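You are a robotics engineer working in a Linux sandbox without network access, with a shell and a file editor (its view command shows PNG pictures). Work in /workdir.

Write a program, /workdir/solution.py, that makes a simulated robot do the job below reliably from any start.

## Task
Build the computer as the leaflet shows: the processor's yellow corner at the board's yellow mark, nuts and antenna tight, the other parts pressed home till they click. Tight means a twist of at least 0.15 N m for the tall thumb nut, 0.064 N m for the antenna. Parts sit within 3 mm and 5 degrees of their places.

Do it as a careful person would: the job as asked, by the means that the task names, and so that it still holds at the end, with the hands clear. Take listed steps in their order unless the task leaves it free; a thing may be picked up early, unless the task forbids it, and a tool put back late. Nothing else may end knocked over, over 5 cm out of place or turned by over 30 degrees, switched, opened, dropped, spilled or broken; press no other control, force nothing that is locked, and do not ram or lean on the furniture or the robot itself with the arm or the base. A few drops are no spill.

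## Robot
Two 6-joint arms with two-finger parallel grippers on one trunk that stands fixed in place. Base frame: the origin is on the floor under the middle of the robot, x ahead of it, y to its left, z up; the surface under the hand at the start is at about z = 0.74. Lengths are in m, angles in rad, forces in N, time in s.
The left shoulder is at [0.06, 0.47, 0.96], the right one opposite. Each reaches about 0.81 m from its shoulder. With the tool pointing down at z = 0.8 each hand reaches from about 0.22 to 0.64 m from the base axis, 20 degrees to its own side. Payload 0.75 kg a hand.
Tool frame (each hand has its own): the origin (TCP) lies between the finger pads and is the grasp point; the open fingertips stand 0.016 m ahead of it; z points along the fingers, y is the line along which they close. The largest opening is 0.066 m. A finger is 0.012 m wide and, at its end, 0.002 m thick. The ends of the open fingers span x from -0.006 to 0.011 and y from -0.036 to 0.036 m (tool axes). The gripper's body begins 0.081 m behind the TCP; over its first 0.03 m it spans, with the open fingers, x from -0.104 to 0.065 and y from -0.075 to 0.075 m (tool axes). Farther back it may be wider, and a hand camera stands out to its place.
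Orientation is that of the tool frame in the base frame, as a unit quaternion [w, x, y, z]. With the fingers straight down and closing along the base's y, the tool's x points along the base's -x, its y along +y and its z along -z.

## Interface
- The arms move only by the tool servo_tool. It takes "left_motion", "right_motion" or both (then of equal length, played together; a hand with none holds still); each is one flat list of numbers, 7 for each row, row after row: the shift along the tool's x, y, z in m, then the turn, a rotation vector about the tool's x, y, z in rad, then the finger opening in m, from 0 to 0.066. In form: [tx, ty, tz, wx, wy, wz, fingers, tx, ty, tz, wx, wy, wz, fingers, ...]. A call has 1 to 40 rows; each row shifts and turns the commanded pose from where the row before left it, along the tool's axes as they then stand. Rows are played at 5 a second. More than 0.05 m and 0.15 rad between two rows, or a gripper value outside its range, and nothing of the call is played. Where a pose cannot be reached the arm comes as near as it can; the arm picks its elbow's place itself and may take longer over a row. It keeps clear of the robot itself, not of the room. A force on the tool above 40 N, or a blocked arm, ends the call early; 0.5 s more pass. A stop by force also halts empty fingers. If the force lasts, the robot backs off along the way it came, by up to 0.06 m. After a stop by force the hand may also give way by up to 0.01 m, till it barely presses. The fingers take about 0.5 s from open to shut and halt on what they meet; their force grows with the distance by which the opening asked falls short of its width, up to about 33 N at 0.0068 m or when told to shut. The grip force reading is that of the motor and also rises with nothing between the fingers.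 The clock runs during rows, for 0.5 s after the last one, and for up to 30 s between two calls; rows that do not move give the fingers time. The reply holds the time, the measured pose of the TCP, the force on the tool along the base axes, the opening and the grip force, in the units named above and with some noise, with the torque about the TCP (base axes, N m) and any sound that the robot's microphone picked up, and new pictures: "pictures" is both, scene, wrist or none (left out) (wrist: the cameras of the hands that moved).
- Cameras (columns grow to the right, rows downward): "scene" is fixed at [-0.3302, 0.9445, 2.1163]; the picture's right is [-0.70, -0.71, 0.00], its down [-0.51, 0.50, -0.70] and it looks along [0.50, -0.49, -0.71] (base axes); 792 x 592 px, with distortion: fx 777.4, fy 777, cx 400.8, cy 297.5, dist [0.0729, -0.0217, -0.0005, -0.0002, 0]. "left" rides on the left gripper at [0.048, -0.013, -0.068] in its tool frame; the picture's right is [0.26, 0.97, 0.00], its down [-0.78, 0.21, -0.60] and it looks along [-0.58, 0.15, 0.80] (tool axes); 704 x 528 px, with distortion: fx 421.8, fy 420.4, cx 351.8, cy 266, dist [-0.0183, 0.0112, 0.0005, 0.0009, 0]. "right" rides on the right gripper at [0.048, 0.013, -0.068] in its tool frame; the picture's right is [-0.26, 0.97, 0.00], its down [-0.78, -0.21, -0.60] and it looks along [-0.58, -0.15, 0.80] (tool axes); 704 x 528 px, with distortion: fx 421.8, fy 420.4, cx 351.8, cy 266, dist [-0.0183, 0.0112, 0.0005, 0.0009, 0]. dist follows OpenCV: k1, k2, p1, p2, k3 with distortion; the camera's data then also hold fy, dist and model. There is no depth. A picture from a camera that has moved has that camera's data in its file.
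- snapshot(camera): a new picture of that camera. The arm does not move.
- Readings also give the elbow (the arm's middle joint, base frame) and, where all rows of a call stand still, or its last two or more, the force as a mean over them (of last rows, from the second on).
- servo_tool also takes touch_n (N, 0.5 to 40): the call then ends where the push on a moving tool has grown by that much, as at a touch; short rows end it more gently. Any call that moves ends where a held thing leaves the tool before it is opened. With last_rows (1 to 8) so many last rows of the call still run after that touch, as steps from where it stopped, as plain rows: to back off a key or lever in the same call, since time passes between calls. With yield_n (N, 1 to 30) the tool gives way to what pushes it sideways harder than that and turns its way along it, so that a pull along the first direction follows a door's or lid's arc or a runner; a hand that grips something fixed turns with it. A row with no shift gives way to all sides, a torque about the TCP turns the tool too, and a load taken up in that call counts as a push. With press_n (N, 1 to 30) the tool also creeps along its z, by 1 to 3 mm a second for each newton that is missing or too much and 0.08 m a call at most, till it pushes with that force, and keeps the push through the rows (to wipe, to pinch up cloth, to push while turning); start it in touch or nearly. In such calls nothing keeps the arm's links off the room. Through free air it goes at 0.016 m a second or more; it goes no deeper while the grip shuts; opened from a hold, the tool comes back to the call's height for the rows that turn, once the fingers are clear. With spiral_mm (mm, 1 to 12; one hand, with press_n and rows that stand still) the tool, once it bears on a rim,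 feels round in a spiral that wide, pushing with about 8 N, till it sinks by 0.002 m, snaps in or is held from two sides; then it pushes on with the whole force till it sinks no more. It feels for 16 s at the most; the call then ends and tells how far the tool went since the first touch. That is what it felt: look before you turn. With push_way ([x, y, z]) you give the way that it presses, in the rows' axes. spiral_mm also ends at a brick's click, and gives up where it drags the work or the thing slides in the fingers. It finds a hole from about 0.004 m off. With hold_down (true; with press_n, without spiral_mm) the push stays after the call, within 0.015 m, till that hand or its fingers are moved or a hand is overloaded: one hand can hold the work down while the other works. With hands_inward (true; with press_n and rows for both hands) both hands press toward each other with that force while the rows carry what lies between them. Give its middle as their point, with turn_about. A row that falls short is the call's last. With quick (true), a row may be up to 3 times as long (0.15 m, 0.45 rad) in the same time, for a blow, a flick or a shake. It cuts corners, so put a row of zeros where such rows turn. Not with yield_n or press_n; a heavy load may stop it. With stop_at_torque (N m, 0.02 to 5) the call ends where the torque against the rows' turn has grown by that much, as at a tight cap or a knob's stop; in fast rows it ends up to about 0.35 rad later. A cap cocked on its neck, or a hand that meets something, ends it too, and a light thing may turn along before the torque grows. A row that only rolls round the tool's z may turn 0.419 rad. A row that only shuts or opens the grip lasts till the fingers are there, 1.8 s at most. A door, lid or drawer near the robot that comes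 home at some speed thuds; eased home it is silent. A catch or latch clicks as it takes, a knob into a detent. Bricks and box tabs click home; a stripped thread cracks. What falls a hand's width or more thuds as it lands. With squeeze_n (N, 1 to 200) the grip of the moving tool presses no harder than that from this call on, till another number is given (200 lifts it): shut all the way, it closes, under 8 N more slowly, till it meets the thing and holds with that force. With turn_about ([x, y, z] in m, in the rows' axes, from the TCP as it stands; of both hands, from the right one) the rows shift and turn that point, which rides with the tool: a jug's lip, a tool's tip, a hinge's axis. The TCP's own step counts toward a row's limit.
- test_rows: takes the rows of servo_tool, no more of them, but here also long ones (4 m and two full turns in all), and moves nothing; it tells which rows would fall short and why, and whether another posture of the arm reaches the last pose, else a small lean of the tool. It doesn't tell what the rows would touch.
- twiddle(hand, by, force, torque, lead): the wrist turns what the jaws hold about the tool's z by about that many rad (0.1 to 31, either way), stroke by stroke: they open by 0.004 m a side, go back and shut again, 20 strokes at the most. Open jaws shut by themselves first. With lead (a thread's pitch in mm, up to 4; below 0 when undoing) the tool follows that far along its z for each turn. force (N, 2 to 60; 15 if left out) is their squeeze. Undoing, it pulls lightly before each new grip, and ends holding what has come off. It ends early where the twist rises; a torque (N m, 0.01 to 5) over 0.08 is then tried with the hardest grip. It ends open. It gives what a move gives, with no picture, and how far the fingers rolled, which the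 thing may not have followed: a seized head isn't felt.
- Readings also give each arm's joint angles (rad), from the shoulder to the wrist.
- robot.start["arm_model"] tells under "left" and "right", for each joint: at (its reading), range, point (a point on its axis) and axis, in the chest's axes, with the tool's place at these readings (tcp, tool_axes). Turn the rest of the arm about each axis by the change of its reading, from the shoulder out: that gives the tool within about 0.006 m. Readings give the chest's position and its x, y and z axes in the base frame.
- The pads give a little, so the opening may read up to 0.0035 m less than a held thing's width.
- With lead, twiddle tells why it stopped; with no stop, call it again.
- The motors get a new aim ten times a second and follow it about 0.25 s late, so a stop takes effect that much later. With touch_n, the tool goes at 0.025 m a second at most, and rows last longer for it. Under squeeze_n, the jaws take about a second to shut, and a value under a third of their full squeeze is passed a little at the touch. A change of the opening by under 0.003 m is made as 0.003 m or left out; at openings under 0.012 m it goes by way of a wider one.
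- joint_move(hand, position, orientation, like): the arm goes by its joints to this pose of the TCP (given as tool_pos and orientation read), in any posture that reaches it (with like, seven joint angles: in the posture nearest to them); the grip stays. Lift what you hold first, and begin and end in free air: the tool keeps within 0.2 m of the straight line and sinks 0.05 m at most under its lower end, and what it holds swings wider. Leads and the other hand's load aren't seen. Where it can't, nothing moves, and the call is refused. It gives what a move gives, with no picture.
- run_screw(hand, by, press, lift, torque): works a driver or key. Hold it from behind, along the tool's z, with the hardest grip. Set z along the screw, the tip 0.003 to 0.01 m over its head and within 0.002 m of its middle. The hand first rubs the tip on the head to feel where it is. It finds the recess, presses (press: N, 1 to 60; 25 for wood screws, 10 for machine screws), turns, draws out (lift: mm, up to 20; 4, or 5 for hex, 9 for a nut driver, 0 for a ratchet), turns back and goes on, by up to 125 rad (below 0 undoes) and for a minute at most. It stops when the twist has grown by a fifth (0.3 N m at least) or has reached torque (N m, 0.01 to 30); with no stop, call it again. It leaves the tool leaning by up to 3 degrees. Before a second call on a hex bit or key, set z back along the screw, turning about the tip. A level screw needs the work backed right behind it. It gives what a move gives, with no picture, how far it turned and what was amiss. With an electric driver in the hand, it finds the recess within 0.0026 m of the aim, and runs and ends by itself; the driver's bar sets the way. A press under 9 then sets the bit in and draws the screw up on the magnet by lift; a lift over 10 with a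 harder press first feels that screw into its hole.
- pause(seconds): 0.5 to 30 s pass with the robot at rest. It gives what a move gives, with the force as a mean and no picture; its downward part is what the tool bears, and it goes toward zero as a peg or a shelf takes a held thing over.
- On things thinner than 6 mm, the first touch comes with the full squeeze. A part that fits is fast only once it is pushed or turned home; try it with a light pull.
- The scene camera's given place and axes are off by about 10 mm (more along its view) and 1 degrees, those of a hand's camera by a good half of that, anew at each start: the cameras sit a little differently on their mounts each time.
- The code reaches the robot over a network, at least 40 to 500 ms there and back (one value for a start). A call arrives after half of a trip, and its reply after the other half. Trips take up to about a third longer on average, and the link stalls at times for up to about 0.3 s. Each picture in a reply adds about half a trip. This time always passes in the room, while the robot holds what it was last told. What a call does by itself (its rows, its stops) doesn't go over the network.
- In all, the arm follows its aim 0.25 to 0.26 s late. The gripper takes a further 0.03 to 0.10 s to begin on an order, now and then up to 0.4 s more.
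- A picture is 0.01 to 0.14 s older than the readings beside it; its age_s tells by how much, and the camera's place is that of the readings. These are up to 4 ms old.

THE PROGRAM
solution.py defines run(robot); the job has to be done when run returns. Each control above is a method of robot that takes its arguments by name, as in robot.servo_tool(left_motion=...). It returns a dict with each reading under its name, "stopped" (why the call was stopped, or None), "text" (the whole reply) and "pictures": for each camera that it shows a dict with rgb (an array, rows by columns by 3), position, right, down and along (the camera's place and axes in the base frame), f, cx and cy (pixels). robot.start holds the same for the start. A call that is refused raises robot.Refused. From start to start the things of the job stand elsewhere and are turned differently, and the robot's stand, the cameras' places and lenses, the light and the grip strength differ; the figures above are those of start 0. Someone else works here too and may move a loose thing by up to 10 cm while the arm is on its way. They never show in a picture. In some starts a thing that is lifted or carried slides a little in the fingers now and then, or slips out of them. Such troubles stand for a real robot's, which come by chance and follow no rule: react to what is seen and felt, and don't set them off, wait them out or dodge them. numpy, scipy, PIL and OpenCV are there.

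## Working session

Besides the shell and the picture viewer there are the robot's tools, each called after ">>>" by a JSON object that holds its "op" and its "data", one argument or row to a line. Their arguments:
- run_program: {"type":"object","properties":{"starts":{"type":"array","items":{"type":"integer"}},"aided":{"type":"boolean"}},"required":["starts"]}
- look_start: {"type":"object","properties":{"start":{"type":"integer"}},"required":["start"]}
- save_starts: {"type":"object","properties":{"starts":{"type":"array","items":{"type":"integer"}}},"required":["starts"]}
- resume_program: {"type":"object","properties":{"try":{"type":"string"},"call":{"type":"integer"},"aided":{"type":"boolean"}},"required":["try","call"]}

Start 0 reads:
clock: 0.0
left_tool_pos: [0.3719, 0.1917, 0.9829]
left_orientation: [-0.004, 0.001, 1.0, 0.003]
left_ft_force: [0.4, -1.3, 0.4]
left_torque: [-0.03, 0.02, -0.02]
left_finger_gap: 0.0661
left_finger_force: 0.1
left_joint angles: [0.73, 0.227, 0.0, 1.532, 0.0, 1.395, 0.726]
left_elbow: [0.154, 0.3862, 1.2391]
right_tool_pos: [0.3338, -0.1179, 1.0059]
right_orientation: [-0.003, -0.001, 1.0, -0.005]
right_ft_force: [0.4, 0.6, -0.4]
right_torque: [0.02, 0.01, -0.04]
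right_finger_gap: 0.0661
right_finger_force: 0.1
right_joint angles: [0.909, 0.314, 0.0, 1.328, 0.0, 1.511, 0.909]
right_elbow: [0.1519, -0.3519, 1.2269]
chest position: [-0.0001, -0.0, 0.96]
chest axes: [[1.0, 0.0, 0.0], [0.0, 1.0, 0.0], [0.0, 0.0, 1.0]]
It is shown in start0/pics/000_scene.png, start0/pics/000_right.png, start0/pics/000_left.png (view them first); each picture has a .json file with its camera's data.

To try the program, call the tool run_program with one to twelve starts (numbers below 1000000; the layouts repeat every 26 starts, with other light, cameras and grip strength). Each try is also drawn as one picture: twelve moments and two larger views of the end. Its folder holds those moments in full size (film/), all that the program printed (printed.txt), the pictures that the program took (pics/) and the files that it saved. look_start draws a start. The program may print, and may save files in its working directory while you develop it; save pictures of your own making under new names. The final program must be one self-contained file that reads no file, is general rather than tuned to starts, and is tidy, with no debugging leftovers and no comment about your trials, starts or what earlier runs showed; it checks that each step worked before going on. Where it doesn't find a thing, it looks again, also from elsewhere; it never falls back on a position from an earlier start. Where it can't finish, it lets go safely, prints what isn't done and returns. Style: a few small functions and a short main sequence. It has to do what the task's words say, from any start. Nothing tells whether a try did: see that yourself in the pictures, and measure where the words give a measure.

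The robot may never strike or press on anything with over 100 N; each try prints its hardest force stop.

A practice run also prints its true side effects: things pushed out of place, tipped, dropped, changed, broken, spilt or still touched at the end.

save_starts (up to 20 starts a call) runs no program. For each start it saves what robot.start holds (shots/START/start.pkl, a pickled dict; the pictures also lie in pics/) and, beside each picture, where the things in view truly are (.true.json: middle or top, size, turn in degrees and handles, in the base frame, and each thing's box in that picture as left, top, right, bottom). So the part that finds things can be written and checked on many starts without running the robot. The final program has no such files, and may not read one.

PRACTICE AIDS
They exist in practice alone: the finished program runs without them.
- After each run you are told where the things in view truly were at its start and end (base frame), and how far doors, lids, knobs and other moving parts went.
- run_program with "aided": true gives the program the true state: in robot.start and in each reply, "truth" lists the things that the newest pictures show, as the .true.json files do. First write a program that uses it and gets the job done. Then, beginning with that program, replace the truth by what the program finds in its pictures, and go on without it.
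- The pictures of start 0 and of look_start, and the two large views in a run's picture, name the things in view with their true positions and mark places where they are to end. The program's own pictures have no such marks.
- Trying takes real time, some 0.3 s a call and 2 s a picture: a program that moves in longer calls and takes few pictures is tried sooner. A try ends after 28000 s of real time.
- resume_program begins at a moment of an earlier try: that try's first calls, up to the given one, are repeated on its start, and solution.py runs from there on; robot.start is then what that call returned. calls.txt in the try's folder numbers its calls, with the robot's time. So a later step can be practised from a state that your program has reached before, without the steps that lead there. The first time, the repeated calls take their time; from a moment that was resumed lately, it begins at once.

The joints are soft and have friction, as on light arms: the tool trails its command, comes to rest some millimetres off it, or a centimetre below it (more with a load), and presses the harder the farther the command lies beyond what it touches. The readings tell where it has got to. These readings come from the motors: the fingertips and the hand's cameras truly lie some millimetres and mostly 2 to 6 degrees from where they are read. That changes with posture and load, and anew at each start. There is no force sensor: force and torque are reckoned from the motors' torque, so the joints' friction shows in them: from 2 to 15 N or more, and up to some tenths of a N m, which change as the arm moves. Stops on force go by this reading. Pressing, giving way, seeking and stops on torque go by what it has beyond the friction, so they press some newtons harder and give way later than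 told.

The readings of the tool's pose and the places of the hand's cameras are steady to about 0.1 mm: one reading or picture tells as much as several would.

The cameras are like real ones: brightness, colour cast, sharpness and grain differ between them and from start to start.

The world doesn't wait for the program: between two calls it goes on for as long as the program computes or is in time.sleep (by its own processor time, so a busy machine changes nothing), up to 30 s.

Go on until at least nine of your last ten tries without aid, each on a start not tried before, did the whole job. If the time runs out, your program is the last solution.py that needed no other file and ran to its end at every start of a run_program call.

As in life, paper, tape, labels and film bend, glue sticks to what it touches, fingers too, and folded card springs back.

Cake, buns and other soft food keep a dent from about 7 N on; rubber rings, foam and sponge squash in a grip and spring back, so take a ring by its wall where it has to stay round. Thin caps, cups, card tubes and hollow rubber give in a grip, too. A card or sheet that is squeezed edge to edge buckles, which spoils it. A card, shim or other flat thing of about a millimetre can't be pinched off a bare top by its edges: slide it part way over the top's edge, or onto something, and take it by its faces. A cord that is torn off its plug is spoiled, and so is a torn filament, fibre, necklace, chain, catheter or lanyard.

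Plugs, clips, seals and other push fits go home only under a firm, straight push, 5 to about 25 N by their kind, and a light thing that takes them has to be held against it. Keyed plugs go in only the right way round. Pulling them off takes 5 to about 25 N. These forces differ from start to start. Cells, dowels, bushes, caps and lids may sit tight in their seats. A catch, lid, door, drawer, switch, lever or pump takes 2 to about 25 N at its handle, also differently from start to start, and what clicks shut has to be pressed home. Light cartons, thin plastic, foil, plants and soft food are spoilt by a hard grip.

```bash
cd /workdir; ls -laR . | head -50; nproc; free -g; python3 -c "import cv2, scipy, numpy; print(cv2.__version__, scipy.__version__, numpy.__version__)"; for f in start0/pics/*.json; do echo $f; cat $f; echo; done
```

```text
.:
total 16
drwxr-xr-x  4 agent agent 4096 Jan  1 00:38 .
drwxr-xr-x 22 root  root  4096 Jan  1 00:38 ..
drwxr-xr-x  2 agent agent 4096 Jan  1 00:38 pics
drwxr-xr-x  3 agent agent 4096 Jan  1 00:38 start0

./pics:
total 8
drwxr-xr-x 2 agent agent 4096 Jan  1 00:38 .
drwxr-xr-x 4 agent agent 4096 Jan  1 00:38 ..

./start0:
total 12
drwxr-xr-x 3 agent agent 4096 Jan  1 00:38 .
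drwxr-xr-x 4 agent agent 4096 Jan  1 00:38 ..
drwxr-xr-x 2 agent agent 4096 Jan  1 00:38 pics

./start0/pics:
total 1740
drwxr-xr-x 2 agent agent   4096 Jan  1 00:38 .
drwxr-xr-x 3 agent agent   4096 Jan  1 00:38 ..
-rw-r--r-- 1 agent agent    276 Jan  1  1970 000_left.json
-rw-r--r-- 1 agent agent 464418 Jan  1  1970 000_left.png
-rw-r--r-- 1 agent agent    278 Jan  1  1970 000_right.json
-rw-r--r-- 1 agent agent 534593 Jan  1  1970 000_right.png
-rw-r--r-- 1 agent agent    275 Jan  1  1970 000_scene.json
-rw-r--r-- 1 agent agent 755019 Jan  1  1970 000_scene.png
2
               total        used        free      shared  buff/cache   available
Mem:               3           0           3           0           0           3
Swap:              0           0           0
4.12.0 1.16.1 2.3.5
start0/pics/000_left.json
{"position": [0.3258, 0.1789, 1.0504], "right": [-0.2537, 0.9673, 0.0087], "down": [0.7814, 0.1996, 0.5913], "along": [0.5701, 0.1569, -0.8064], "f": 421.8, "cx": 351.8, "cy": 266.0, "fy": 420.4, "dist": [-0.0183, 0.0112, 0.0005, 0.0009, 0], "model": "radial", "age_s": 0.115}
start0/pics/000_right.json
{"position": [0.2867, -0.1059, 1.0749], "right": [0.2565, 0.9665, -0.0125], "down": [0.7801, -0.1993, 0.5931], "along": [0.5708, -0.1618, -0.805], "f": 421.8, "cx": 351.8, "cy": 266.0, "fy": 420.4, "dist": [-0.0183, 0.0112, 0.0005, 0.0009, 0], "model": "radial", "age_s": 0.116}
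start0/pics/000_scene.json
{"position": [-0.3302, 0.9445, 2.1163], "right": [-0.6994, -0.7147, 0.0], "down": [-0.51, 0.499, -0.7006], "along": [0.5008, -0.49, -0.7135], "f": 777.4, "cx": 400.8, "cy": 297.5, "fy": 777.0, "dist": [0.0729, -0.0217, -0.0005, -0.0002, 0], "model": "radial", "age_s": 0.099}
```

View /workdir/start0/pics/000_scene.png

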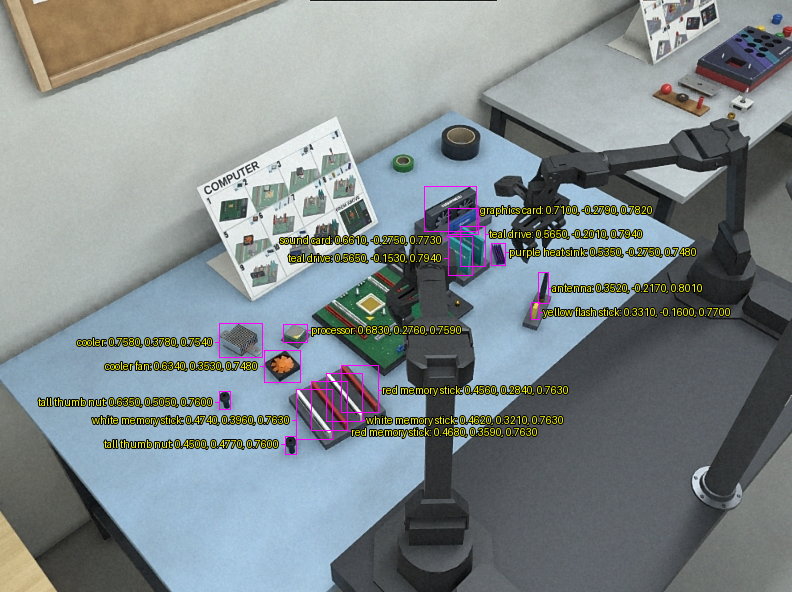

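View /workdir/start0/pics/000_right.png

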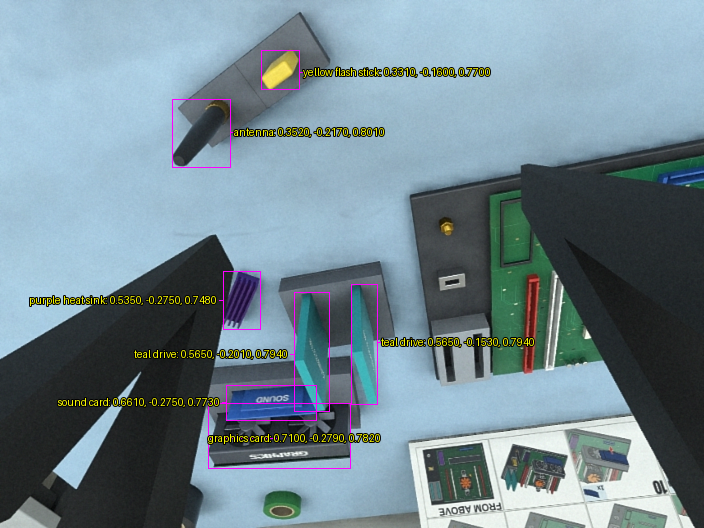

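View /workdir/start0/pics/000_left.png

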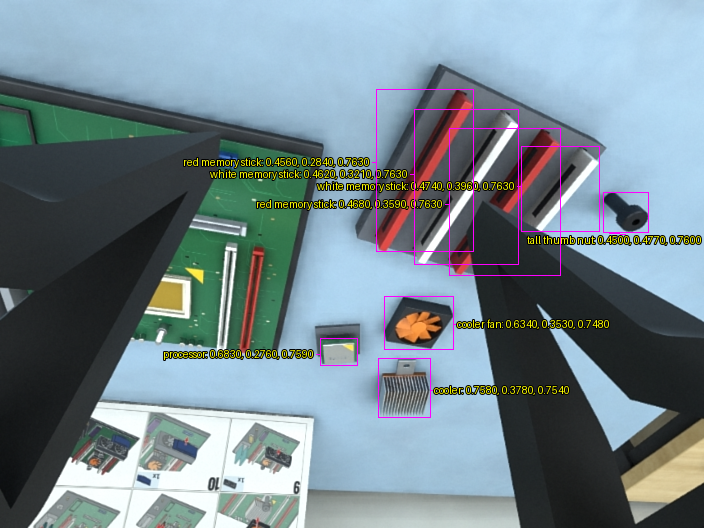

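>>> {"op": "save_starts", "data": {
  "starts": [0,1,2,3,4,5,6,7,8,9,10,11,12]
}}

```text
shots/0: start.pkl, pics/000_scene.true.json, pics/000_right.true.json, pics/000_left.true.json
shots/1: start.pkl, pics/000_scene.true.json, pics/000_right.true.json, pics/000_left.true.json
shots/2: start.pkl, pics/000_scene.true.json, pics/000_right.true.json, pics/000_left.true.json
shots/3: start.pkl, pics/000_scene.true.json, pics/000_right.true.json, pics/000_left.true.json
shots/4: start.pkl, pics/000_scene.true.json, pics/000_right.true.json, pics/000_left.true.json
shots/5: start.pkl, pics/000_scene.true.json, pics/000_right.true.json, pics/000_left.true.json
shots/6: start.pkl, pics/000_scene.true.json, pics/000_right.true.json, pics/000_left.true.json
shots/7: start.pkl, pics/000_scene.true.json, pics/000_right.true.json, pics/000_left.true.json
shots/8: start.pkl, pics/000_scene.true.json, pics/000_right.true.json, pics/000_left.true.json
shots/9: start.pkl, pics/000_scene.true.json, pics/000_right.true.json, pics/000_left.true.json
shots/10: start.pkl, pics/000_scene.true.json, pics/000_right.true.json, pics/000_left.true.json
shots/11: start.pkl, pics/000_scene.true.json, pics/000_right.true.json, pics/000_left.true.json
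shots/12: start.pkl, pics/000_scene.true.json, pics/000_right.true.json, pics/000_left.true.json
```

>>> {"op": "look_start", "data": {
  "start": 1
}}

```text
clock: 0.0
left_tool_pos: [0.3621, 0.2095, 1.0284]
left_orientation: [-0.004, 0.001, 1.0, 0.003]
left_ft_force: [0.9, 0.3, 0.4]
left_torque: [0.01, -0.04, 0.02]
left_finger_gap: 0.066
left_finger_force: 0.0
left_joint angles: [0.712, 0.143, 0.0, 1.496, 0.0, 1.515, 0.709]
left_elbow: [0.1372, 0.4039, 1.2479]
right_tool_pos: [0.284, -0.0598, 1.0561]
right_orientation: [-0.003, -0.001, 1.0, -0.004]
right_ft_force: [-0.8, -1.0, -0.3]
right_torque: [0.02, 0.0, 0.04]
right_finger_gap: 0.066
right_finger_force: 0.1
right_joint angles: [1.072, 0.405, 0.0, 1.021, 0.0, 1.726, 1.07]
right_elbow: [0.1428, -0.3181, 1.212]
chest position: [-0.0001, 0.0001, 0.96]
chest axes: [[1.0, 0.0, 0.0], [0.0, 1.0, 0.0], [0.0, 0.0, 1.0]]
pictures: runs/002_start1/pics/000_scene.png, runs/002_start1/pics/000_right.png, runs/002_start1/pics/000_left.png
```

```bash
cd /workdir; cat shots/0/pics/000_scene.true.json; echo; cat shots/0/pics/000_left.true.json; echo; python3 -c "
import pickle
d=pickle.load(open('shots/0/start.pkl','rb'))
for k,v in d.items():
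    if k!='pictures': print(k, repr(v))
for c,p in d['pictures'].items(): print(c,{k:(v if k!='rgb' else v.shape) for k,v in p.items()})
"
```

```text
{"time_s": 0.0, "things": [{"name": "processor", "centre": [0.683, 0.276, 0.759], "size": [0.04, 0.04, 0.006], "yaw": -75.0, "tilt": 0, "foot_top_z": [0.756, 0.762], "box": [283, 324, 307, 342]}, {"name": "cooler", "centre": [0.758, 0.378, 0.754], "size": [0.056, 0.112, 0.028], "yaw": -78.0, "tilt": 0, "foot_top_z": [0.74, 0.768], "box": [219, 323, 262, 357]}, {"name": "tall thumb nut", "centre": [0.635, 0.505, 0.76], "size": [0.021, 0.021, 0.04], "yaw": -124.0, "tilt": 0, "foot_top_z": [0.74, 0.78], "box": [219, 391, 230, 409]}, {"name": "tall thumb nut", "centre": [0.45, 0.477, 0.76], "size": [0.021, 0.021, 0.04], "yaw": -79.0, "tilt": 0, "foot_top_z": [0.74, 0.78], "box": [285, 436, 296, 454]}, {"name": "cooler fan", "centre": [0.634, 0.353, 0.748], "size": [0.056, 0.056, 0.016], "yaw": -94.0, "tilt": 0, "foot_top_z": [0.74, 0.756], "box": [264, 350, 300, 382]}, {"name": "red memory stick", "centre": [0.468, 0.359, 0.763], "size": [0.007, 0.133, 0.036], "yaw": -99.0, "tilt": 0, "foot_top_z": [0.745, 0.781], "box": [311, 381, 347, 430]}, {"name": "white memory stick", "centre": [0.474, 0.396, 0.763], "size": [0.007, 0.133, 0.036], "yaw": -99.0, "tilt": 0, "foot_top_z": [0.745, 0.781], "box": [296, 389, 332, 439]}, {"name": "white memory stick", "centre": [0.462, 0.321, 0.763], "size": [0.007, 0.133, 0.036], "yaw": -99.0, "tilt": 0, "foot_top_z": [0.745, 0.781], "box": [326, 373, 362, 421]}, {"name": "red memory stick", "centre": [0.456, 0.284, 0.763], "size": [0.007, 0.133, 0.036], "yaw": -99.0, "tilt": 0, "foot_top_z": [0.745, 0.781], "box": [341, 365, 378, 412]}, {"name": "graphics card", "centre": [0.71, -0.279, 0.782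], "size": [0.16, 0.027, 0.075], "yaw": -95.0, "tilt": 0, "foot_top_z": [0.745, 0.82], "box": [424, 186, 476, 231]}, {"name": "sound card", "centre": [0.661, -0.275, 0.773], "size": [0.1, 0.008, 0.056], "yaw": -95.0, "tilt": 0, "foot_top_z": [0.745, 0.801], "box": [448, 208, 478, 234]}, {"name": "teal drive", "centre": [0.565, -0.153, 0.794], "size": [0.008, 0.07, 0.1], "yaw": -90.0, "tilt": 0, "foot_top_z": [0.744, 0.844], "box": [448, 236, 472, 275]}, {"name": "teal drive", "centre": [0.565, -0.201, 0.794], "size": [0.008, 0.07, 0.1], "yaw": -90.0, "tilt": 0, "foot_top_z": [0.744, 0.844], "box": [460, 226, 485, 266]}, {"name": "purple heat sink", "centre": [0.535, -0.275, 0.748], "size": [0.022, 0.062, 0.016], "yaw": -128.0, "tilt": 0, "foot_top_z": [0.74, 0.756], "box": [491, 243, 505, 265]}, {"name": "yellow flash stick", "centre": [0.331, -0.16, 0.77], "size": [0.019, 0.009, 0.052], "yaw": -69.0, "tilt": 0, "foot_top_z": [0.744, 0.796], "box": [531, 302, 539, 319]}, {"name": "antenna", "centre": [0.352, -0.217, 0.801], "size": [0.015, 0.015, 0.093], "yaw": -69.0, "tilt": 0, "foot_top_z": [0.755, 0.848], "box": [538, 272, 548, 303]}]}
{"time_s": 0.0, "things": [{"name": "processor", "centre": [0.683, 0.276, 0.759], "size": [0.04, 0.04, 0.006], "yaw": -75.0, "tilt": 0, "foot_top_z": [0.756, 0.762], "box": [320, 338, 357, 365]}, {"name": "cooler", "centre": [0.758, 0.378, 0.754], "size": [0.056, 0.112, 0.028], "yaw": -78.0, "tilt": 0, "foot_top_z": [0.74, 0.768], "box": [378, 358, 430, 417]}, {"name": "tall thumb nut", "centre": [0.635, 0.505, 0.76], "size": [0.021, 0.021, 0.04], "yaw": -124.0, "tilt": 0, "foot_top_z": [0.74, 0.78]}, {"name": "tall thumb nut", "centre": [0.45, 0.477, 0.76], "size": [0.021, 0.021, 0.04], "yaw": -79.0, "tilt": 0, "foot_top_z": [0.74, 0.78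], "box": [603, 192, 648, 232]}, {"name": "cooler fan", "centre": [0.634, 0.353, 0.748], "size": [0.056, 0.056, 0.016], "yaw": -94.0, "tilt": 0, "foot_top_z": [0.74, 0.756], "box": [384, 296, 453, 349]}, {"name": "red memory stick", "centre": [0.468, 0.359, 0.763], "size": [0.007, 0.133, 0.036], "yaw": -99.0, "tilt": 0, "foot_top_z": [0.745, 0.781], "box": [449, 128, 560, 275]}, {"name": "white memory stick", "centre": [0.474, 0.396, 0.763], "size": [0.007, 0.133, 0.036], "yaw": -99.0, "tilt": 0, "foot_top_z": [0.745, 0.781], "box": [521, 146, 599, 231]}, {"name": "white memory stick", "centre": [0.462, 0.321, 0.763], "size": [0.007, 0.133, 0.036], "yaw": -99.0, "tilt": 0, "foot_top_z": [0.745, 0.781], "box": [414, 109, 518, 264]}, {"name": "red memory stick", "centre": [0.456, 0.284, 0.763], "size": [0.007, 0.133, 0.036], "yaw": -99.0, "tilt": 0, "foot_top_z": [0.745, 0.781], "box": [376, 89, 473, 251]}, {"name": "graphics card", "centre": [0.71, -0.279, 0.782], "size": [0.16, 0.027, 0.075], "yaw": -95.0, "tilt": 0, "foot_top_z": [0.745, 0.82]}, {"name": "sound card", "centre": [0.661, -0.275, 0.773], "size": [0.1, 0.008, 0.056], "yaw": -95.0, "tilt": 0, "foot_top_z": [0.745, 0.801]}, {"name": "teal drive", "centre": [0.565, -0.153, 0.794], "size": [0.008, 0.07, 0.1], "yaw": -90.0, "tilt": 0, "foot_top_z": [0.744, 0.844]}, {"name": "teal drive", "centre": [0.565, -0.201, 0.794], "size": [0.008, 0.07, 0.1], "yaw": -90.0, "tilt": 0, "foot_top_z": [0.744, 0.844]}, {"name": "purple heat sink", "centre": [0.535, -0.275, 0.748], "size": [0.022, 0.062, 0.016], "yaw": -128.0, "tilt": 0, "foot_top_z": [0.74, 0.756]}, {"name": "yellow flash stick", "centre": [0.331, -0.16, 0.77], "size": [0.019, 0.009, 0.052], "yaw": -69.0, "tilt": 0, "foot_top_z": [0.744, 0.796]}, {"name": "antenna",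 "centre": [0.352, -0.217, 0.801], "size": [0.015, 0.015, 0.093], "yaw": -69.0, "tilt": 0, "foot_top_z": [0.755, 0.848]}]}
stopped None
text 'clock: 0.0\nleft_tool_pos: [0.3719, 0.1917, 0.9829]\nleft_orientation: [-0.004, 0.001, 1.0, 0.003]\nleft_ft_force: [0.4, -1.3, 0.4]\nleft_torque: [-0.03, 0.02, -0.02]\nleft_finger_gap: 0.0661\nleft_finger_force: 0.1\nleft_joint angles: [0.73, 0.227, 0.0, 1.532, 0.0, 1.395, 0.726]\nleft_elbow: [0.154, 0.3862, 1.2391]\nright_tool_pos: [0.3338, -0.1179, 1.0059]\nright_orientation: [-0.003, -0.001, 1.0, -0.005]\nright_ft_force: [0.4, 0.6, -0.4]\nright_torque: [0.02, 0.01, -0.04]\nright_finger_gap: 0.0661\nright_finger_force: 0.1\nright_joint angles: [0.909, 0.314, 0.0, 1.328, 0.0, 1.511, 0.909]\nright_elbow: [0.1519, -0.3519, 1.2269]\nchest position: [-0.0001, -0.0, 0.96]\nchest axes: [[1.0, 0.0, 0.0], [0.0, 1.0, 0.0], [0.0, 0.0, 1.0]]'
clock 0.0
left_tool_pos [0.3719, 0.1917, 0.9829]
left_orientation [-0.004, 0.001, 1.0, 0.003]
left_ft_force [0.4, -1.3, 0.4]
left_torque [-0.03, 0.02, -0.02]
left_finger_gap 0.0661
left_finger_force 0.1
left_joint angles [0.73, 0.227, 0.0, 1.532, 0.0, 1.395, 0.726]
left_elbow [0.154, 0.3862, 1.2391]
right_tool_pos [0.3338, -0.1179, 1.0059]
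right_orientation [-0.003, -0.001, 1.0, -0.005]
right_ft_force [0.4, 0.6, -0.4]
right_torque [0.02, 0.01, -0.04]
right_finger_gap 0.0661
right_finger_force 0.1
right_joint angles [0.909, 0.314, 0.0, 1.328, 0.0, 1.511, 0.909]
right_elbow [0.1519, -0.3519, 1.2269]
chest position [-0.0001, -0.0, 0.96]
chest axes [[1.0, 0.0, 0.0], [0.0, 1.0, 0.0], [0.0, 0.0, 1.0]]
arm_model {'left': {'at': [0.72902, 0.22742, 0.0, 1.5317, 0.0, 1.39417, 0.72693], 'range': [[-3.05433, 3.05433], [-1.81514, 1.22173], [0.0, 0.0], [0.03491, 3.10669], [-3.05433, 3.05433], [-1.8326, 2.19911], [-3.05433, 3.05433]], 'point': [[0.06, 0.47, -0.048], [0.06, 0.47, 0.0], [0.06, 0.47, 0.0], [0.1537, 0.3863, 0.2788], [0.3003, 0.2554, 0.2414], [0.3735, 0.19, 0.2227], [0.3726, 0.1908, 0.1179]], 'axis': [[0.0, 0.0, -1.0], [0.6661, 0.7459, 0.0], [0.0, 0.0, 0.0], [0.6661, 0.7459, 0.0], [-0.7327, 0.6543, 0.1872], [0.6661, 0.7459, 0.0], [0.0087, -0.0078, 0.9999]], 'slides': [False, False, False, False, False, False, False], 'tcp': [0.3719, 0.1916, 0.0229], 'tool_axes': [[-1.0, 0.0012, 0.0079], [0.0013, 1.0, 0.0078], [-0.0079, 0.0078, -0.9999]]}, 'right': {'at': [0.91019, 0.31416, 0.0, 1.3282, -0.00017, 1.5118, 0.90844], 'range': [[-3.05433, 3.05433], [-1.81514, 1.22173], [0.0, 0.0], [0.03491, 3.10669], [-3.05433, 3.05433], [-1.8326, 2.19911], [-3.05433, 3.05433]], 'point': [[0.06, -0.47, -0.0481], [0.06, -0.47, 0.0], [0.06, -0.47, 0.0], [0.1516, -0.3521, 0.2669], [0.274, -0.1946, 0.2526], [0.3352, -0.1158, 0.2455], [0.3344, -0.1169, 0.1408]], 'axis': [[0.0, 0.0, 1.0], [-0.7896, 0.6136, 0.0], [0.0, 0.0, 0.0], [-0.7896, 0.6136, 0.0], [0.612, 0.7876, -0.0714], [-0.7896, 0.6136, -0.0001], [-0.0076, -0.01, -0.9999]], 'slides': [False, False, False, False, False, False, False], 'tcp': [0.3338, -0.1178, 0.0458], 'tool_axes':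 [[-1.0, -0.0009, 0.0069], [-0.001, 1.0, -0.01], [-0.0068, -0.01, -0.9999]]}}
scene {'position': array([-0.3302,  0.9445,  2.1163]), 'right': array([-0.6994, -0.7147,  0.    ]), 'down': array([-0.51  ,  0.499 , -0.7006]), 'along': array([ 0.5008, -0.49  , -0.7135]), 'f': 777.4, 'cx': 400.8, 'cy': 297.5, 'fy': 777.0, 'dist': array([ 0.0729, -0.0217, -0.0005, -0.0002,  0.    ]), 'model': 'radial', 'age_s': 0.099, 'rgb': (592, 792, 3)}
right {'position': array([ 0.2867, -0.1059,  1.0749]), 'right': array([ 0.2565,  0.9665, -0.0125]), 'down': array([ 0.7801, -0.1993,  0.5931]), 'along': array([ 0.5708, -0.1618, -0.805 ]), 'f': 421.8, 'cx': 351.8, 'cy': 266.0, 'fy': 420.4, 'dist': array([-0.0183,  0.0112,  0.0005,  0.0009,  0.    ]), 'model': 'radial', 'age_s': 0.116, 'rgb': (528, 704, 3)}
left {'position': array([0.3258, 0.1789, 1.0504]), 'right': array([-0.2537,  0.9673,  0.0087]), 'down': array([0.7814, 0.1996, 0.5913]), 'along': array([ 0.5701,  0.1569, -0.8064]), 'f': 421.8, 'cx': 351.8, 'cy': 266.0, 'fy': 420.4, 'dist': array([-0.0183,  0.0112,  0.0005,  0.0009,  0.    ]), 'model': 'radial', 'age_s': 0.115, 'rgb': (528, 704, 3)}
```

>>> {"op": "save_starts", "data": {
  "starts": [13,14,15,16,17,18,19,20,21,22,23,24,25]
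}}

```text
shots/13: start.pkl, pics/000_scene.true.json, pics/000_right.true.json, pics/000_left.true.json
shots/14: start.pkl, pics/000_scene.true.json, pics/000_right.true.json, pics/000_left.true.json
shots/15: start.pkl, pics/000_scene.true.json, pics/000_right.true.json, pics/000_left.true.json
shots/16: start.pkl, pics/000_scene.true.json, pics/000_right.true.json, pics/000_left.true.json
shots/17: start.pkl, pics/000_scene.true.json, pics/000_right.true.json, pics/000_left.true.json
shots/18: start.pkl, pics/000_scene.true.json, pics/000_right.true.json, pics/000_left.true.json
shots/19: start.pkl, pics/000_scene.true.json, pics/000_right.true.json, pics/000_left.true.json
shots/20: start.pkl, pics/000_scene.true.json, pics/000_right.true.json, pics/000_left.true.json
shots/21: start.pkl, pics/000_scene.true.json, pics/000_right.true.json, pics/000_left.true.json
shots/22: start.pkl, pics/000_scene.true.json, pics/000_right.true.json, pics/000_left.true.json
shots/23: start.pkl, pics/000_scene.true.json, pics/000_right.true.json, pics/000_left.true.json
shots/24: start.pkl, pics/000_scene.true.json, pics/000_right.true.json, pics/000_left.true.json
shots/25: start.pkl, pics/000_scene.true.json, pics/000_right.true.json, pics/000_left.true.json
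```

View /workdir/runs/002_start1/pics/000_scene.png

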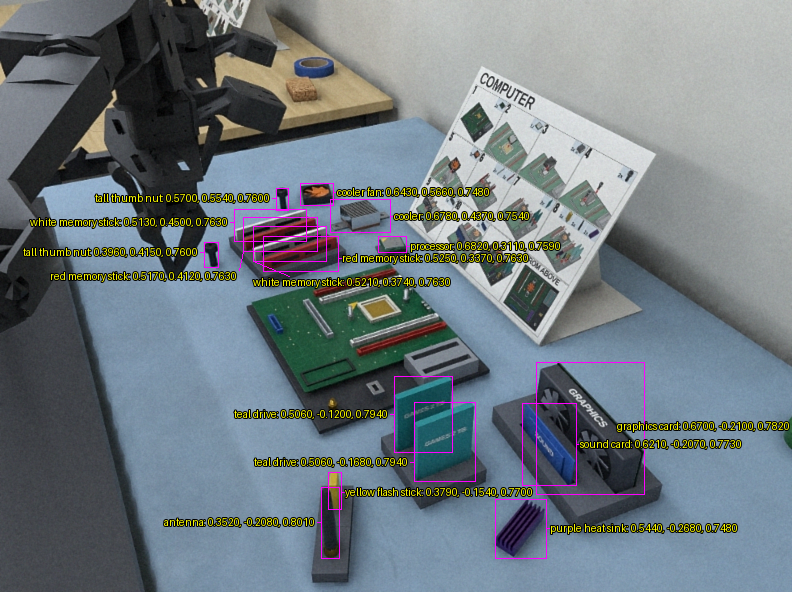

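```bash
cd /workdir; mkdir -p dev; cat > dev/sheet.py <<'E'
import sys, cv2, numpy as np
def sheet(files, cols, scale, out):
    ims=[cv2.imread(f) for f in files]
    h=max(i.shape[0] for i in ims); w=max(i.shape[1] for i in ims)
    H=int(h*scale);W=int(w*scale)
    rows=(len(ims)+cols-1)//cols
    S=np.zeros((rows*H,cols*W,3),np.uint8)
    for k,(i,f) in enumerate(zip(ims,files)):
        i=cv2.resize(i,None,fx=scale,fy=scale,interpolation=cv2.INTER_AREA if scale<1 else cv2.INTER_CUBIC)[:H,:W].copy()
        cv2.putText(i,f[-28:],(3,12),0,0.4,(0,255,255),1)
        S[k//cols*H:k//cols*H+i.shape[0],k%cols*W:k%cols*W+i.shape[1]]=i
    cv2.imwrite(out,S)
if __name__=='__main__':
    sheet(sys.argv[4:],int(sys.argv[2]),float(sys.argv[3]),sys.argv[1])
E
python3 dev/sheet.py dev/s.png 4 0.5 $(for i in $(seq 0 15); do echo shots/$i/pics/000_scene.png; done)
python3 - <<'E'
import json,pickle,numpy as np,collections
D=collections.defaultdict(list)
for s in range(26):
    d=pickle.load(open(f'shots/{s}/start.pkl','rb'))
    T={}
    for c in ['scene','left','right']:
        for t in json.load(open(f'shots/{s}/pics/000_{c}.true.json'))['things']:
            T[(t['name'],tuple(t['centre']))]=t
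    for t in T.values(): D[t['name']].append(t['centre']+[t['yaw']]+t['size'])
    print(s,len(T),d['left_tool_pos'],d['right_tool_pos'],d['pictures']['scene']['position'],d['pictures']['scene']['f'],d['pictures']['scene']['rgb'].shape,d['pictures']['left']['f'],d['pictures']['left']['rgb'].shape,d['chest position'])
np.set_printoptions(precision=3,suppress=True)
for k,v in D.items():
    v=np.array(v);print(k,len(v),v.min(0),v.max(0))
E
```

```text
0 16 [0.3719, 0.1917, 0.9829] [0.3338, -0.1179, 1.0059] [-0.3302  0.9445  2.1163] 777.4 (592, 792, 3) 421.8 (528, 704, 3) [-0.0001, -0.0, 0.96]
1 16 [0.3621, 0.2095, 1.0284] [0.284, -0.0598, 1.0561] [ 0.2207 -0.6516  1.3811] 716.6 (592, 792, 3) 421.8 (528, 704, 3) [-0.0001, 0.0001, 0.96]
2 16 [0.3731, 0.1893, 0.999] [0.3455, -0.0752, 1.0073] [0.114  0.7692 1.9066] 740.0 (592, 792, 3) 421.8 (528, 704, 3) [0.0001, -0.0001, 0.96]
3 16 [0.3177, 0.7246, 0.9903] [0.3735, -0.1868, 1.0236] [0.099  0.8582 2.0404] 777.4 (592, 792, 3) 421.8 (528, 704, 3) [0.0001, -0.0, 0.9602]
4 16 [0.368, 0.1998, 1.0306] [0.3467, -0.0713, 1.0011] [0.1287 0.4626 1.6395] 554.2 (592, 792, 3) 421.8 (528, 704, 3) [-0.0001, -0.0001, 0.9599]
5 16 [0.3569, 0.2188, 1.0188] [0.3234, -0.1455, 1.0666] [ 0.2576 -0.4329  1.6799] 576.3 (592, 792, 3) 421.8 (528, 704, 3) [-0.0, 0.0, 0.9602]
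6 16 [0.3704, 0.1946, 0.9782] [0.3219, -0.1482, 1.0667] [0.2804 0.5611 1.6794] 511.4 (592, 792, 3) 421.8 (528, 704, 3) [0.0002, -0.0001, 0.9599]
7 16 [0.322, 0.1473, 1.0322] [0.2818, -0.0686, 1.0557] [0.1316 1.1005 1.6565] 777.4 (592, 792, 3) 421.8 (528, 704, 3) [-0.0, 0.0, 0.9599]
8 16 [0.4641, 0.3631, 1.0282] [0.3386, -0.1038, 1.0207] [ 0.0503 -0.9675  2.0448] 777.4 (592, 792, 3) 421.8 (528, 704, 3) [-0.0001, -0.0, 0.9601]
9 16 [0.3167, 0.158, 1.075] [0.3312, -0.1254, 1.0347] [ 0.2125 -0.5777  1.9525] 777.4 (592, 792, 3) 421.8 (528, 704, 3) [0.0, 0.0, 0.96]
10 16 [0.346, 0.2353, 1.0493] [0.3525, -0.0293, 0.9788] [0.357  0.9274 1.3723] 594.8 (592, 792, 3) 421.8 (528, 704, 3) [0.0001, 0.0001, 0.96]
11 16 [0.2656, 0.1165, 1.0803] [0.3244, -0.1421, 1.0424] [0.1363 0.6782 1.4695] 593.7 (592, 792, 3) 421.8 (528, 704, 3) [-0.0001, -0.0001, 0.9599]
12 16 [0.4301, 0.3131, 1.0104] [0.3341, -0.1163, 1.0259] [ 0.4926 -0.6534  1.4127] 560.5 (592, 792, 3) 421.8 (528, 704, 3) [0.0, 0.0, 0.96]
13 16 [0.3142, 0.163, 1.0835] [0.3223, -0.1465, 1.0273] [ 0.2129 -1.0234  1.5893] 777.4 (592, 792, 3) 421.8 (528, 704, 3) [-0.0, 0.0001, 0.9601]
14 16 [0.3082, 0.175, 1.0742] [0.3271, -0.1345, 1.0178] [ 0.2938 -0.6961  1.4546] 579.5 (592, 792, 3) 421.8 (528, 704, 3) [-0.0002, -0.0001, 0.96]
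15 16 [0.3183, 0.156, 1.0461] [0.3765, -0.1822, 1.011] [0.2786 0.7371 1.4806] 577.0 (592, 792, 3) 421.8 (528, 704, 3) [0.0001, -0.0001, 0.96]
16 16 [0.3612, 0.2115, 1.0492] [0.3447, -0.0807, 1.003] [ 0.224  -0.4514  1.6274] 648.0 (592, 792, 3) 421.8 (528, 704, 3) [-0.0001, -0.0002, 0.9601]
17 16 [0.3679, 0.1999, 1.0145] [0.275, -0.0928, 1.0568] [-0.0862  1.0069  2.1558] 777.4 (592, 792, 3) 421.8 (528, 704, 3) [0.0001, -0.0, 0.9601]
18 16 [0.314, 0.1643, 1.0448] [0.2737, -0.0969, 1.061] [ 0.2585 -0.6111  1.3771] 644.7 (592, 792, 3) 421.8 (528, 704, 3) [0.0001, -0.0, 0.96]
19 16 [0.3513, 0.2266, 1.083] [0.3485, -0.0604, 1.0232] [0.1662 0.844  1.4327] 577.0 (592, 792, 3) 421.8 (528, 704, 3) [-0.0001, 0.0001, 0.9601]
20 16 [0.3473, 0.2328, 1.0708] [0.3374, -0.1073, 1.0465] [0.0067 0.9943 2.2294] 777.4 (592, 792, 3) 421.8 (528, 704, 3) [-0.0001, 0.0001, 0.96]
21 16 [0.3088, 0.1745, 1.0672] [0.3418, -0.0921, 0.9815] [0.108  0.7619 1.3701] 650.0 (592, 792, 3) 421.8 (528, 704, 3) [-0.0001, -0.0001, 0.9599]
22 16 [0.4487, 0.317, 1.0129] [0.3488, -0.0593, 1.0112] [ 0.1863 -0.9167  1.5339] 777.4 (592, 792, 3) 421.8 (528, 704, 3) [-0.0001, 0.0, 0.96]
23 16 [0.3614, 0.2114, 1.0284] [0.2809, -0.0709, 1.0511] [0.2085 0.4836 1.6703] 493.1 (592, 792, 3) 421.8 (528, 704, 3) [-0.0, 0.0001, 0.9601]
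24 16 [0.4052, 0.3246, 0.9794] [0.3503, -0.0513, 0.9982] [0.1568 0.5754 1.6468] 521.5 (592, 792, 3) 421.8 (528, 704, 3) [0.0001, -0.0001, 0.96]
25 16 [0.382, 0.2875, 1.0091] [0.3448, -0.0813, 1.0264] [ 0.3824 -0.4943  1.6219] 668.6 (592, 792, 3) 421.8 (528, 704, 3) [-0.0001, 0.0001, 0.9599]
processor 26 [   0.555    0.212    0.759 -124.       0.04     0.04     0.006] [  0.741   0.332   0.759 -68.      0.04    0.04    0.006]
cooler 26 [   0.605    0.279    0.754 -110.       0.056    0.112    0.028] [  0.789   0.44    0.754 -55.      0.056   0.112   0.028]
tall thumb nut 52 [   0.379    0.294    0.76  -125.       0.021    0.021    0.04 ] [  0.663   0.554   0.76  -53.      0.021   0.021   0.04 ]
cooler fan 26 [   0.594    0.353    0.748 -119.       0.056    0.056    0.016] [  0.776   0.566   0.748 -53.      0.056   0.056   0.016]
red memory stick 52 [   0.358    0.208    0.763 -102.       0.007    0.133    0.036] [  0.564   0.417   0.763 -64.      0.007   0.133   0.036]
white memory stick 52 [   0.35     0.246    0.763 -102.       0.007    0.133    0.036] [  0.564   0.455   0.763 -64.      0.007   0.133   0.036]
graphics card 26 [   0.635   -0.328    0.782 -105.       0.16     0.027    0.075] [  0.756  -0.178   0.782 -63.      0.16    0.027   0.075]
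sound card 26 [   0.586   -0.327    0.773 -105.       0.1      0.008    0.056] [  0.706  -0.165   0.773 -63.      0.1     0.008   0.056]
teal drive 52 [   0.487   -0.283    0.794 -107.       0.008    0.07     0.1  ] [  0.59   -0.093   0.794 -72.      0.008   0.07    0.1  ]
purple heat sink 26 [   0.378   -0.388    0.748 -128.       0.022    0.062    0.016] [  0.558  -0.167   0.748 -62.      0.022   0.062   0.016]
yellow flash stick 26 [   0.253   -0.225    0.77  -127.       0.019    0.009    0.052] [  0.405  -0.019   0.77  -52.      0.019   0.009   0.052]
antenna 26 [   0.289   -0.284    0.801 -127.       0.015    0.015    0.093] [  0.412  -0.066   0.801 -52.      0.015   0.015   0.093]
```

View /workdir/dev/s.png

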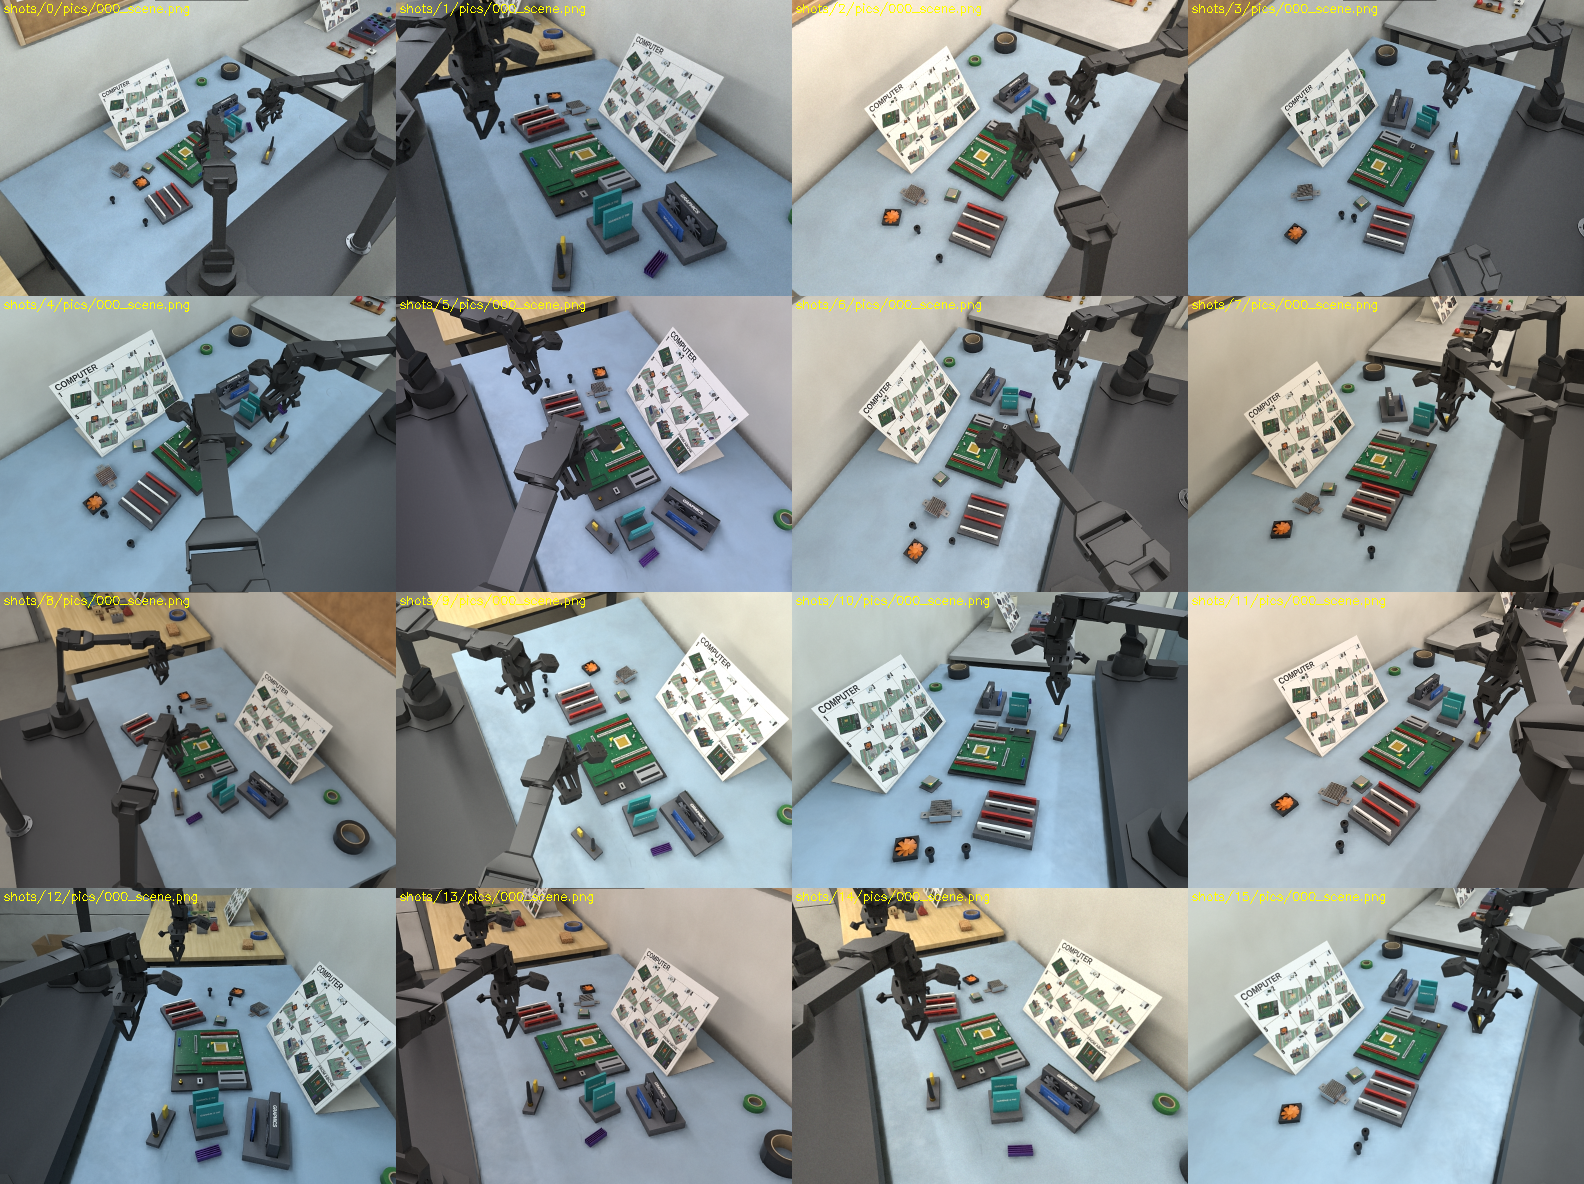

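```bash
cd /workdir; cat > dev/base0.py <<'E'
import numpy as np, pickle, cv2
from scipy.spatial.transform import Rotation as Rot
np.set_printoptions(precision=4,suppress=True,linewidth=160)
def q2R(q): return Rot.from_quat([q[1],q[2],q[3],q[0]]).as_matrix()
DOWN=np.diag([-1.,1,-1])
def Rz(a): return Rot.from_euler('z',a,degrees=True).as_matrix()
def Ry(a): return Rot.from_euler('y',a,degrees=True).as_matrix()
def Rx(a): return Rot.from_euler('x',a,degrees=True).as_matrix()
LOG=[]
class Arm:
    def __init__(s,robot,side):
        s.robot=robot;s.side=side;s.gap=0.066;s.upd(robot.start)
        s.cp=s.p.copy();s.cR=s.R.copy()
    def upd(s,r):
        s.r=r;s.p=np.array(r[s.side+'_tool_pos']);s.R=q2R(r[s.side+'_orientation']);s.f=np.array(r[s.side+'_ft_force'])
        LOG.append(r)
    def rows(s,p,R,step=0.04,turn=0.14,hold=0):
        w=Rot.from_matrix(s.cR.T@R).as_rotvec();d=np.array(p)-s.cp
        n=int(max(1,np.ceil(np.linalg.norm(d)/step),np.ceil(np.linalg.norm(w)/turn)))
        rows=[];Rc=s.cR.copy();dR=Rot.from_rotvec(w/n).as_matrix()
        for i in range(n):
            rows+=list(Rc.T@d/n)+list(w/n)+[s.gap];Rc=Rc@dR
        rows+=[0,0,0,0,0,0,s.gap]*hold
        return [float(x) for x in rows]
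    def go(s,p,R,step=0.04,hold=0,**k):
        r=s.robot.servo_tool(**{s.side+'_motion':s.rows(p,R,step,hold=hold)},**k)
        s.cp=np.array(p,float);s.cR=R.copy();s.upd(r)
        print(s.side,'cmd',s.cp,'err',(s.p-s.cp)*1000,'rot',np.degrees(Rot.from_matrix(s.R@R.T).as_rotvec()),'f',s.f,r['stopped'],r['clock'])
        return r
def save():
    pickle.dump(LOG,open('log.pkl','wb'))
E
cat dev/base0.py > solution.py; cat >> solution.py <<'E'
def run(robot):
    print(robot.start.get('truth'))
    print([m for m in dir(robot) if not m.startswith('_')])
    L=Arm(robot,'left');R=Arm(robot,'right')
    R.go([0.35,-0.35,1.0],DOWN)
    for y in (0.12,0.0):
      for z in (0.98,0.88):
        r=L.go([0.68,y,z],Ry(-25)@DOWN,pictures='wrist',hold=2)
    print(r['text']); print(r.get('truth'))
    for x,y in ((0.5,0.12),(0.5,0.0),(0.6,0.0),(0.6,0.12)):
        r=L.go([x,y,0.9],Ry(25)@DOWN,pictures='wrist',hold=2)
    for x,y in ((0.5,0.12),(0.5,-0.04),(0.6,-0.04),(0.6,0.08)):
        r=L.go([x,y,0.83],DOWN,pictures='wrist',hold=2)
    print(r['text']); print(r.get('truth'))
    save()
E
```

```text
(no output)
```

>>> {"op": "run_program", "data": {
  "starts": [0],
  "aided": true
}}

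```text
start 0: the program ran to its end; ended at 29 s after 13 calls; force stops 0; side effects: none; picture: runs/004_start0/film.png
truly, at the start (base frame, m): processor middle [0.683, 0.276, 0.759], turned -75.0 degrees; cooler middle [0.758, 0.378, 0.754], turned -78.0 degrees; tall thumb nut middle [0.635, 0.505, 0.76], turned -124.0 degrees; tall thumb nut middle [0.45, 0.477, 0.76], turned -79.0 degrees; cooler fan middle [0.634, 0.353, 0.748], turned -94.0 degrees; red memory stick middle [0.468, 0.359, 0.763], turned -99.0 degrees; white memory stick middle [0.474, 0.396, 0.763], turned -99.0 degrees; white memory stick middle [0.462, 0.321, 0.763], turned -99.0 degrees; red memory stick middle [0.456, 0.284, 0.763], turned -99.0 degrees; graphics card middle [0.71, -0.279, 0.782], turned -95.0 degrees; sound card middle [0.661, -0.275, 0.773], turned -95.0 degrees; teal drive middle [0.565, -0.153, 0.794], turned -90.0 degrees; teal drive middle [0.565, -0.201, 0.794], turned -90.0 degrees; purple heat sink middle [0.535, -0.275, 0.748], turned -128.0 degrees; yellow flash stick middle [0.331, -0.16, 0.77], turned -69.0 degrees; antenna middle [0.352, -0.217, 0.801], turned -69.0 degrees
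truly, at the end (base frame, m): processor middle [0.683, 0.276, 0.759], turned -75.0 degrees; cooler middle [0.758, 0.378, 0.754], turned -78.0 degrees; tall thumb nut middle [0.635, 0.505, 0.76], turned -124.0 degrees; tall thumb nut middle [0.45, 0.477, 0.76], turned -79.0 degrees; cooler fan middle [0.634, 0.353, 0.748], turned -94.0 degrees; red memory stick middle [0.468, 0.359, 0.763], turned -99.0 degrees; white memory stick middle [0.474, 0.396, 0.763], turned -99.0 degrees; white memory stick middle [0.462, 0.321, 0.763], turned -99.0 degrees; red memory stick middle [0.456, 0.284, 0.763], turned -99.0 degrees; graphics card middle [0.71, -0.279, 0.782], turned -95.0 degrees; sound card middle [0.661, -0.275, 0.773], turned -95.0 degrees; teal drive middle [0.565, -0.153, 0.794], turned -90.0 degrees; teal drive middle [0.565, -0.201, 0.794], turned -90.0 degrees; purple heat sink middle [0.535, -0.275, 0.748], turned -128.0 degrees; yellow flash stick middle [0.331, -0.16, 0.77], turned -69.0 degrees; antenna middle [0.352, -0.217, 0.801], turned -69.0 degrees
 -0.4619, 1.2651]
left joints allow a turn about the tool's z of: [3.665, -2.443]
chest position: [-0.0001, -0.0, 0.96]
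chest axes: [[1.0, 0.0, 0.0], [0.0, 1.0, 0.0], [0.0, 0.0, 1.0]]
[{'name': 'processor', 'centre': [0.683, 0.276, 0.759], 'size': [0.04, 0.04, 0.006], 'yaw': -75.0, 'tilt': 0, 'foot_top_z': [0.756, 0.762]}, {'name': 'cooler', 'centre': [0.758, 0.378, 0.754], 'size': [0.056, 0.112, 0.028], 'yaw': -78.0, 'tilt': 0, 'foot_top_z': [0.74, 0.768]}, {'name': 'tall thumb nut', 'centre': [0.635, 0.505, 0.76], 'size': [0.021, 0.021, 0.04], 'yaw': -124.0, 'tilt': 0, 'foot_top_z': [0.74, 0.78]}, {'name': 'tall thumb nut', 'centre': [0.45, 0.477, 0.76], 'size': [0.021, 0.021, 0.04], 'yaw': -79.0, 'tilt': 0, 'foot_top_z': [0.74, 0.78]}, {'name': 'cooler fan', 'centre': [0.634, 0.353, 0.748], 'size': [0.056, 0.056, 0.016], 'yaw': -94.0, 'tilt': 0, 'foot_top_z': [0.74, 0.756]}, {'name': 'red memory stick', 'centre': [0.468, 0.359, 0.763], 'size': [0.007, 0.133, 0.036], 'yaw': -99.0, 'tilt': 0, 'foot_top_z': [0.745, 0.781]}, {'name': 'white memory stick', 'centre': [0.474, 0.396, 0.763], 'size': [0.007, 0.133, 0.036], 'yaw': -99.0, 'tilt': 0, 'foot_top_z': [0.745, 0.781]}, {'name': 'white memory stick', 'centre': [0.462, 0.321, 0.763], 'size': [0.007, 0.133, 0.036], 'yaw': -99.0, 'tilt': 0, 'foot_top_z': [0.745, 0.781]}, {'name': 'red memory stick', 'centre': [0.456, 0.284, 0.763], 'size': [0.007, 0.133, 0.036], 'yaw': -99.0, 'tilt': 0, 'foot_top_z': [0.745, 0.781]}, {'name': 'graphics card', 'centre': [0.71, -0.279, 0.782], 'size': [0.16, 0.027, 0.075], 'yaw': -95.0, 'tilt': 0, 'foot_top_z': [0.745, 0.82]}, {'name': 'sound card', 'centre': [0.661, -0.275, 0.773], 'size': [0.1, 0.008, 0.056], 'yaw': -95.0, 'tilt': 0, 'foot_top_z': [0.745, 0.801]}, {'name': 'teal drive', 'centre': [0.565, -0.153, 0.794], 'size': [0.008, 0.07, 0.1], 'yaw': -90.0, 'tilt': 0, 'foot_top_z': [0.744, 0.844]}, {'name':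 'teal drive', 'centre': [0.565, -0.201, 0.794], 'size': [0.008, 0.07, 0.1], 'yaw': -90.0, 'tilt': 0, 'foot_top_z': [0.744, 0.844]}, {'name': 'purple heat sink', 'centre': [0.535, -0.275, 0.748], 'size': [0.022, 0.062, 0.016], 'yaw': -128.0, 'tilt': 0, 'foot_top_z': [0.74, 0.756]}, {'name': 'yellow flash stick', 'centre': [0.331, -0.16, 0.77], 'size': [0.019, 0.009, 0.052], 'yaw': -69.0, 'tilt': 0, 'foot_top_z': [0.744, 0.796]}, {'name': 'antenna', 'centre': [0.352, -0.217, 0.801], 'size': [0.015, 0.015, 0.093], 'yaw': -69.0, 'tilt': 0, 'foot_top_z': [0.755, 0.848]}]
```

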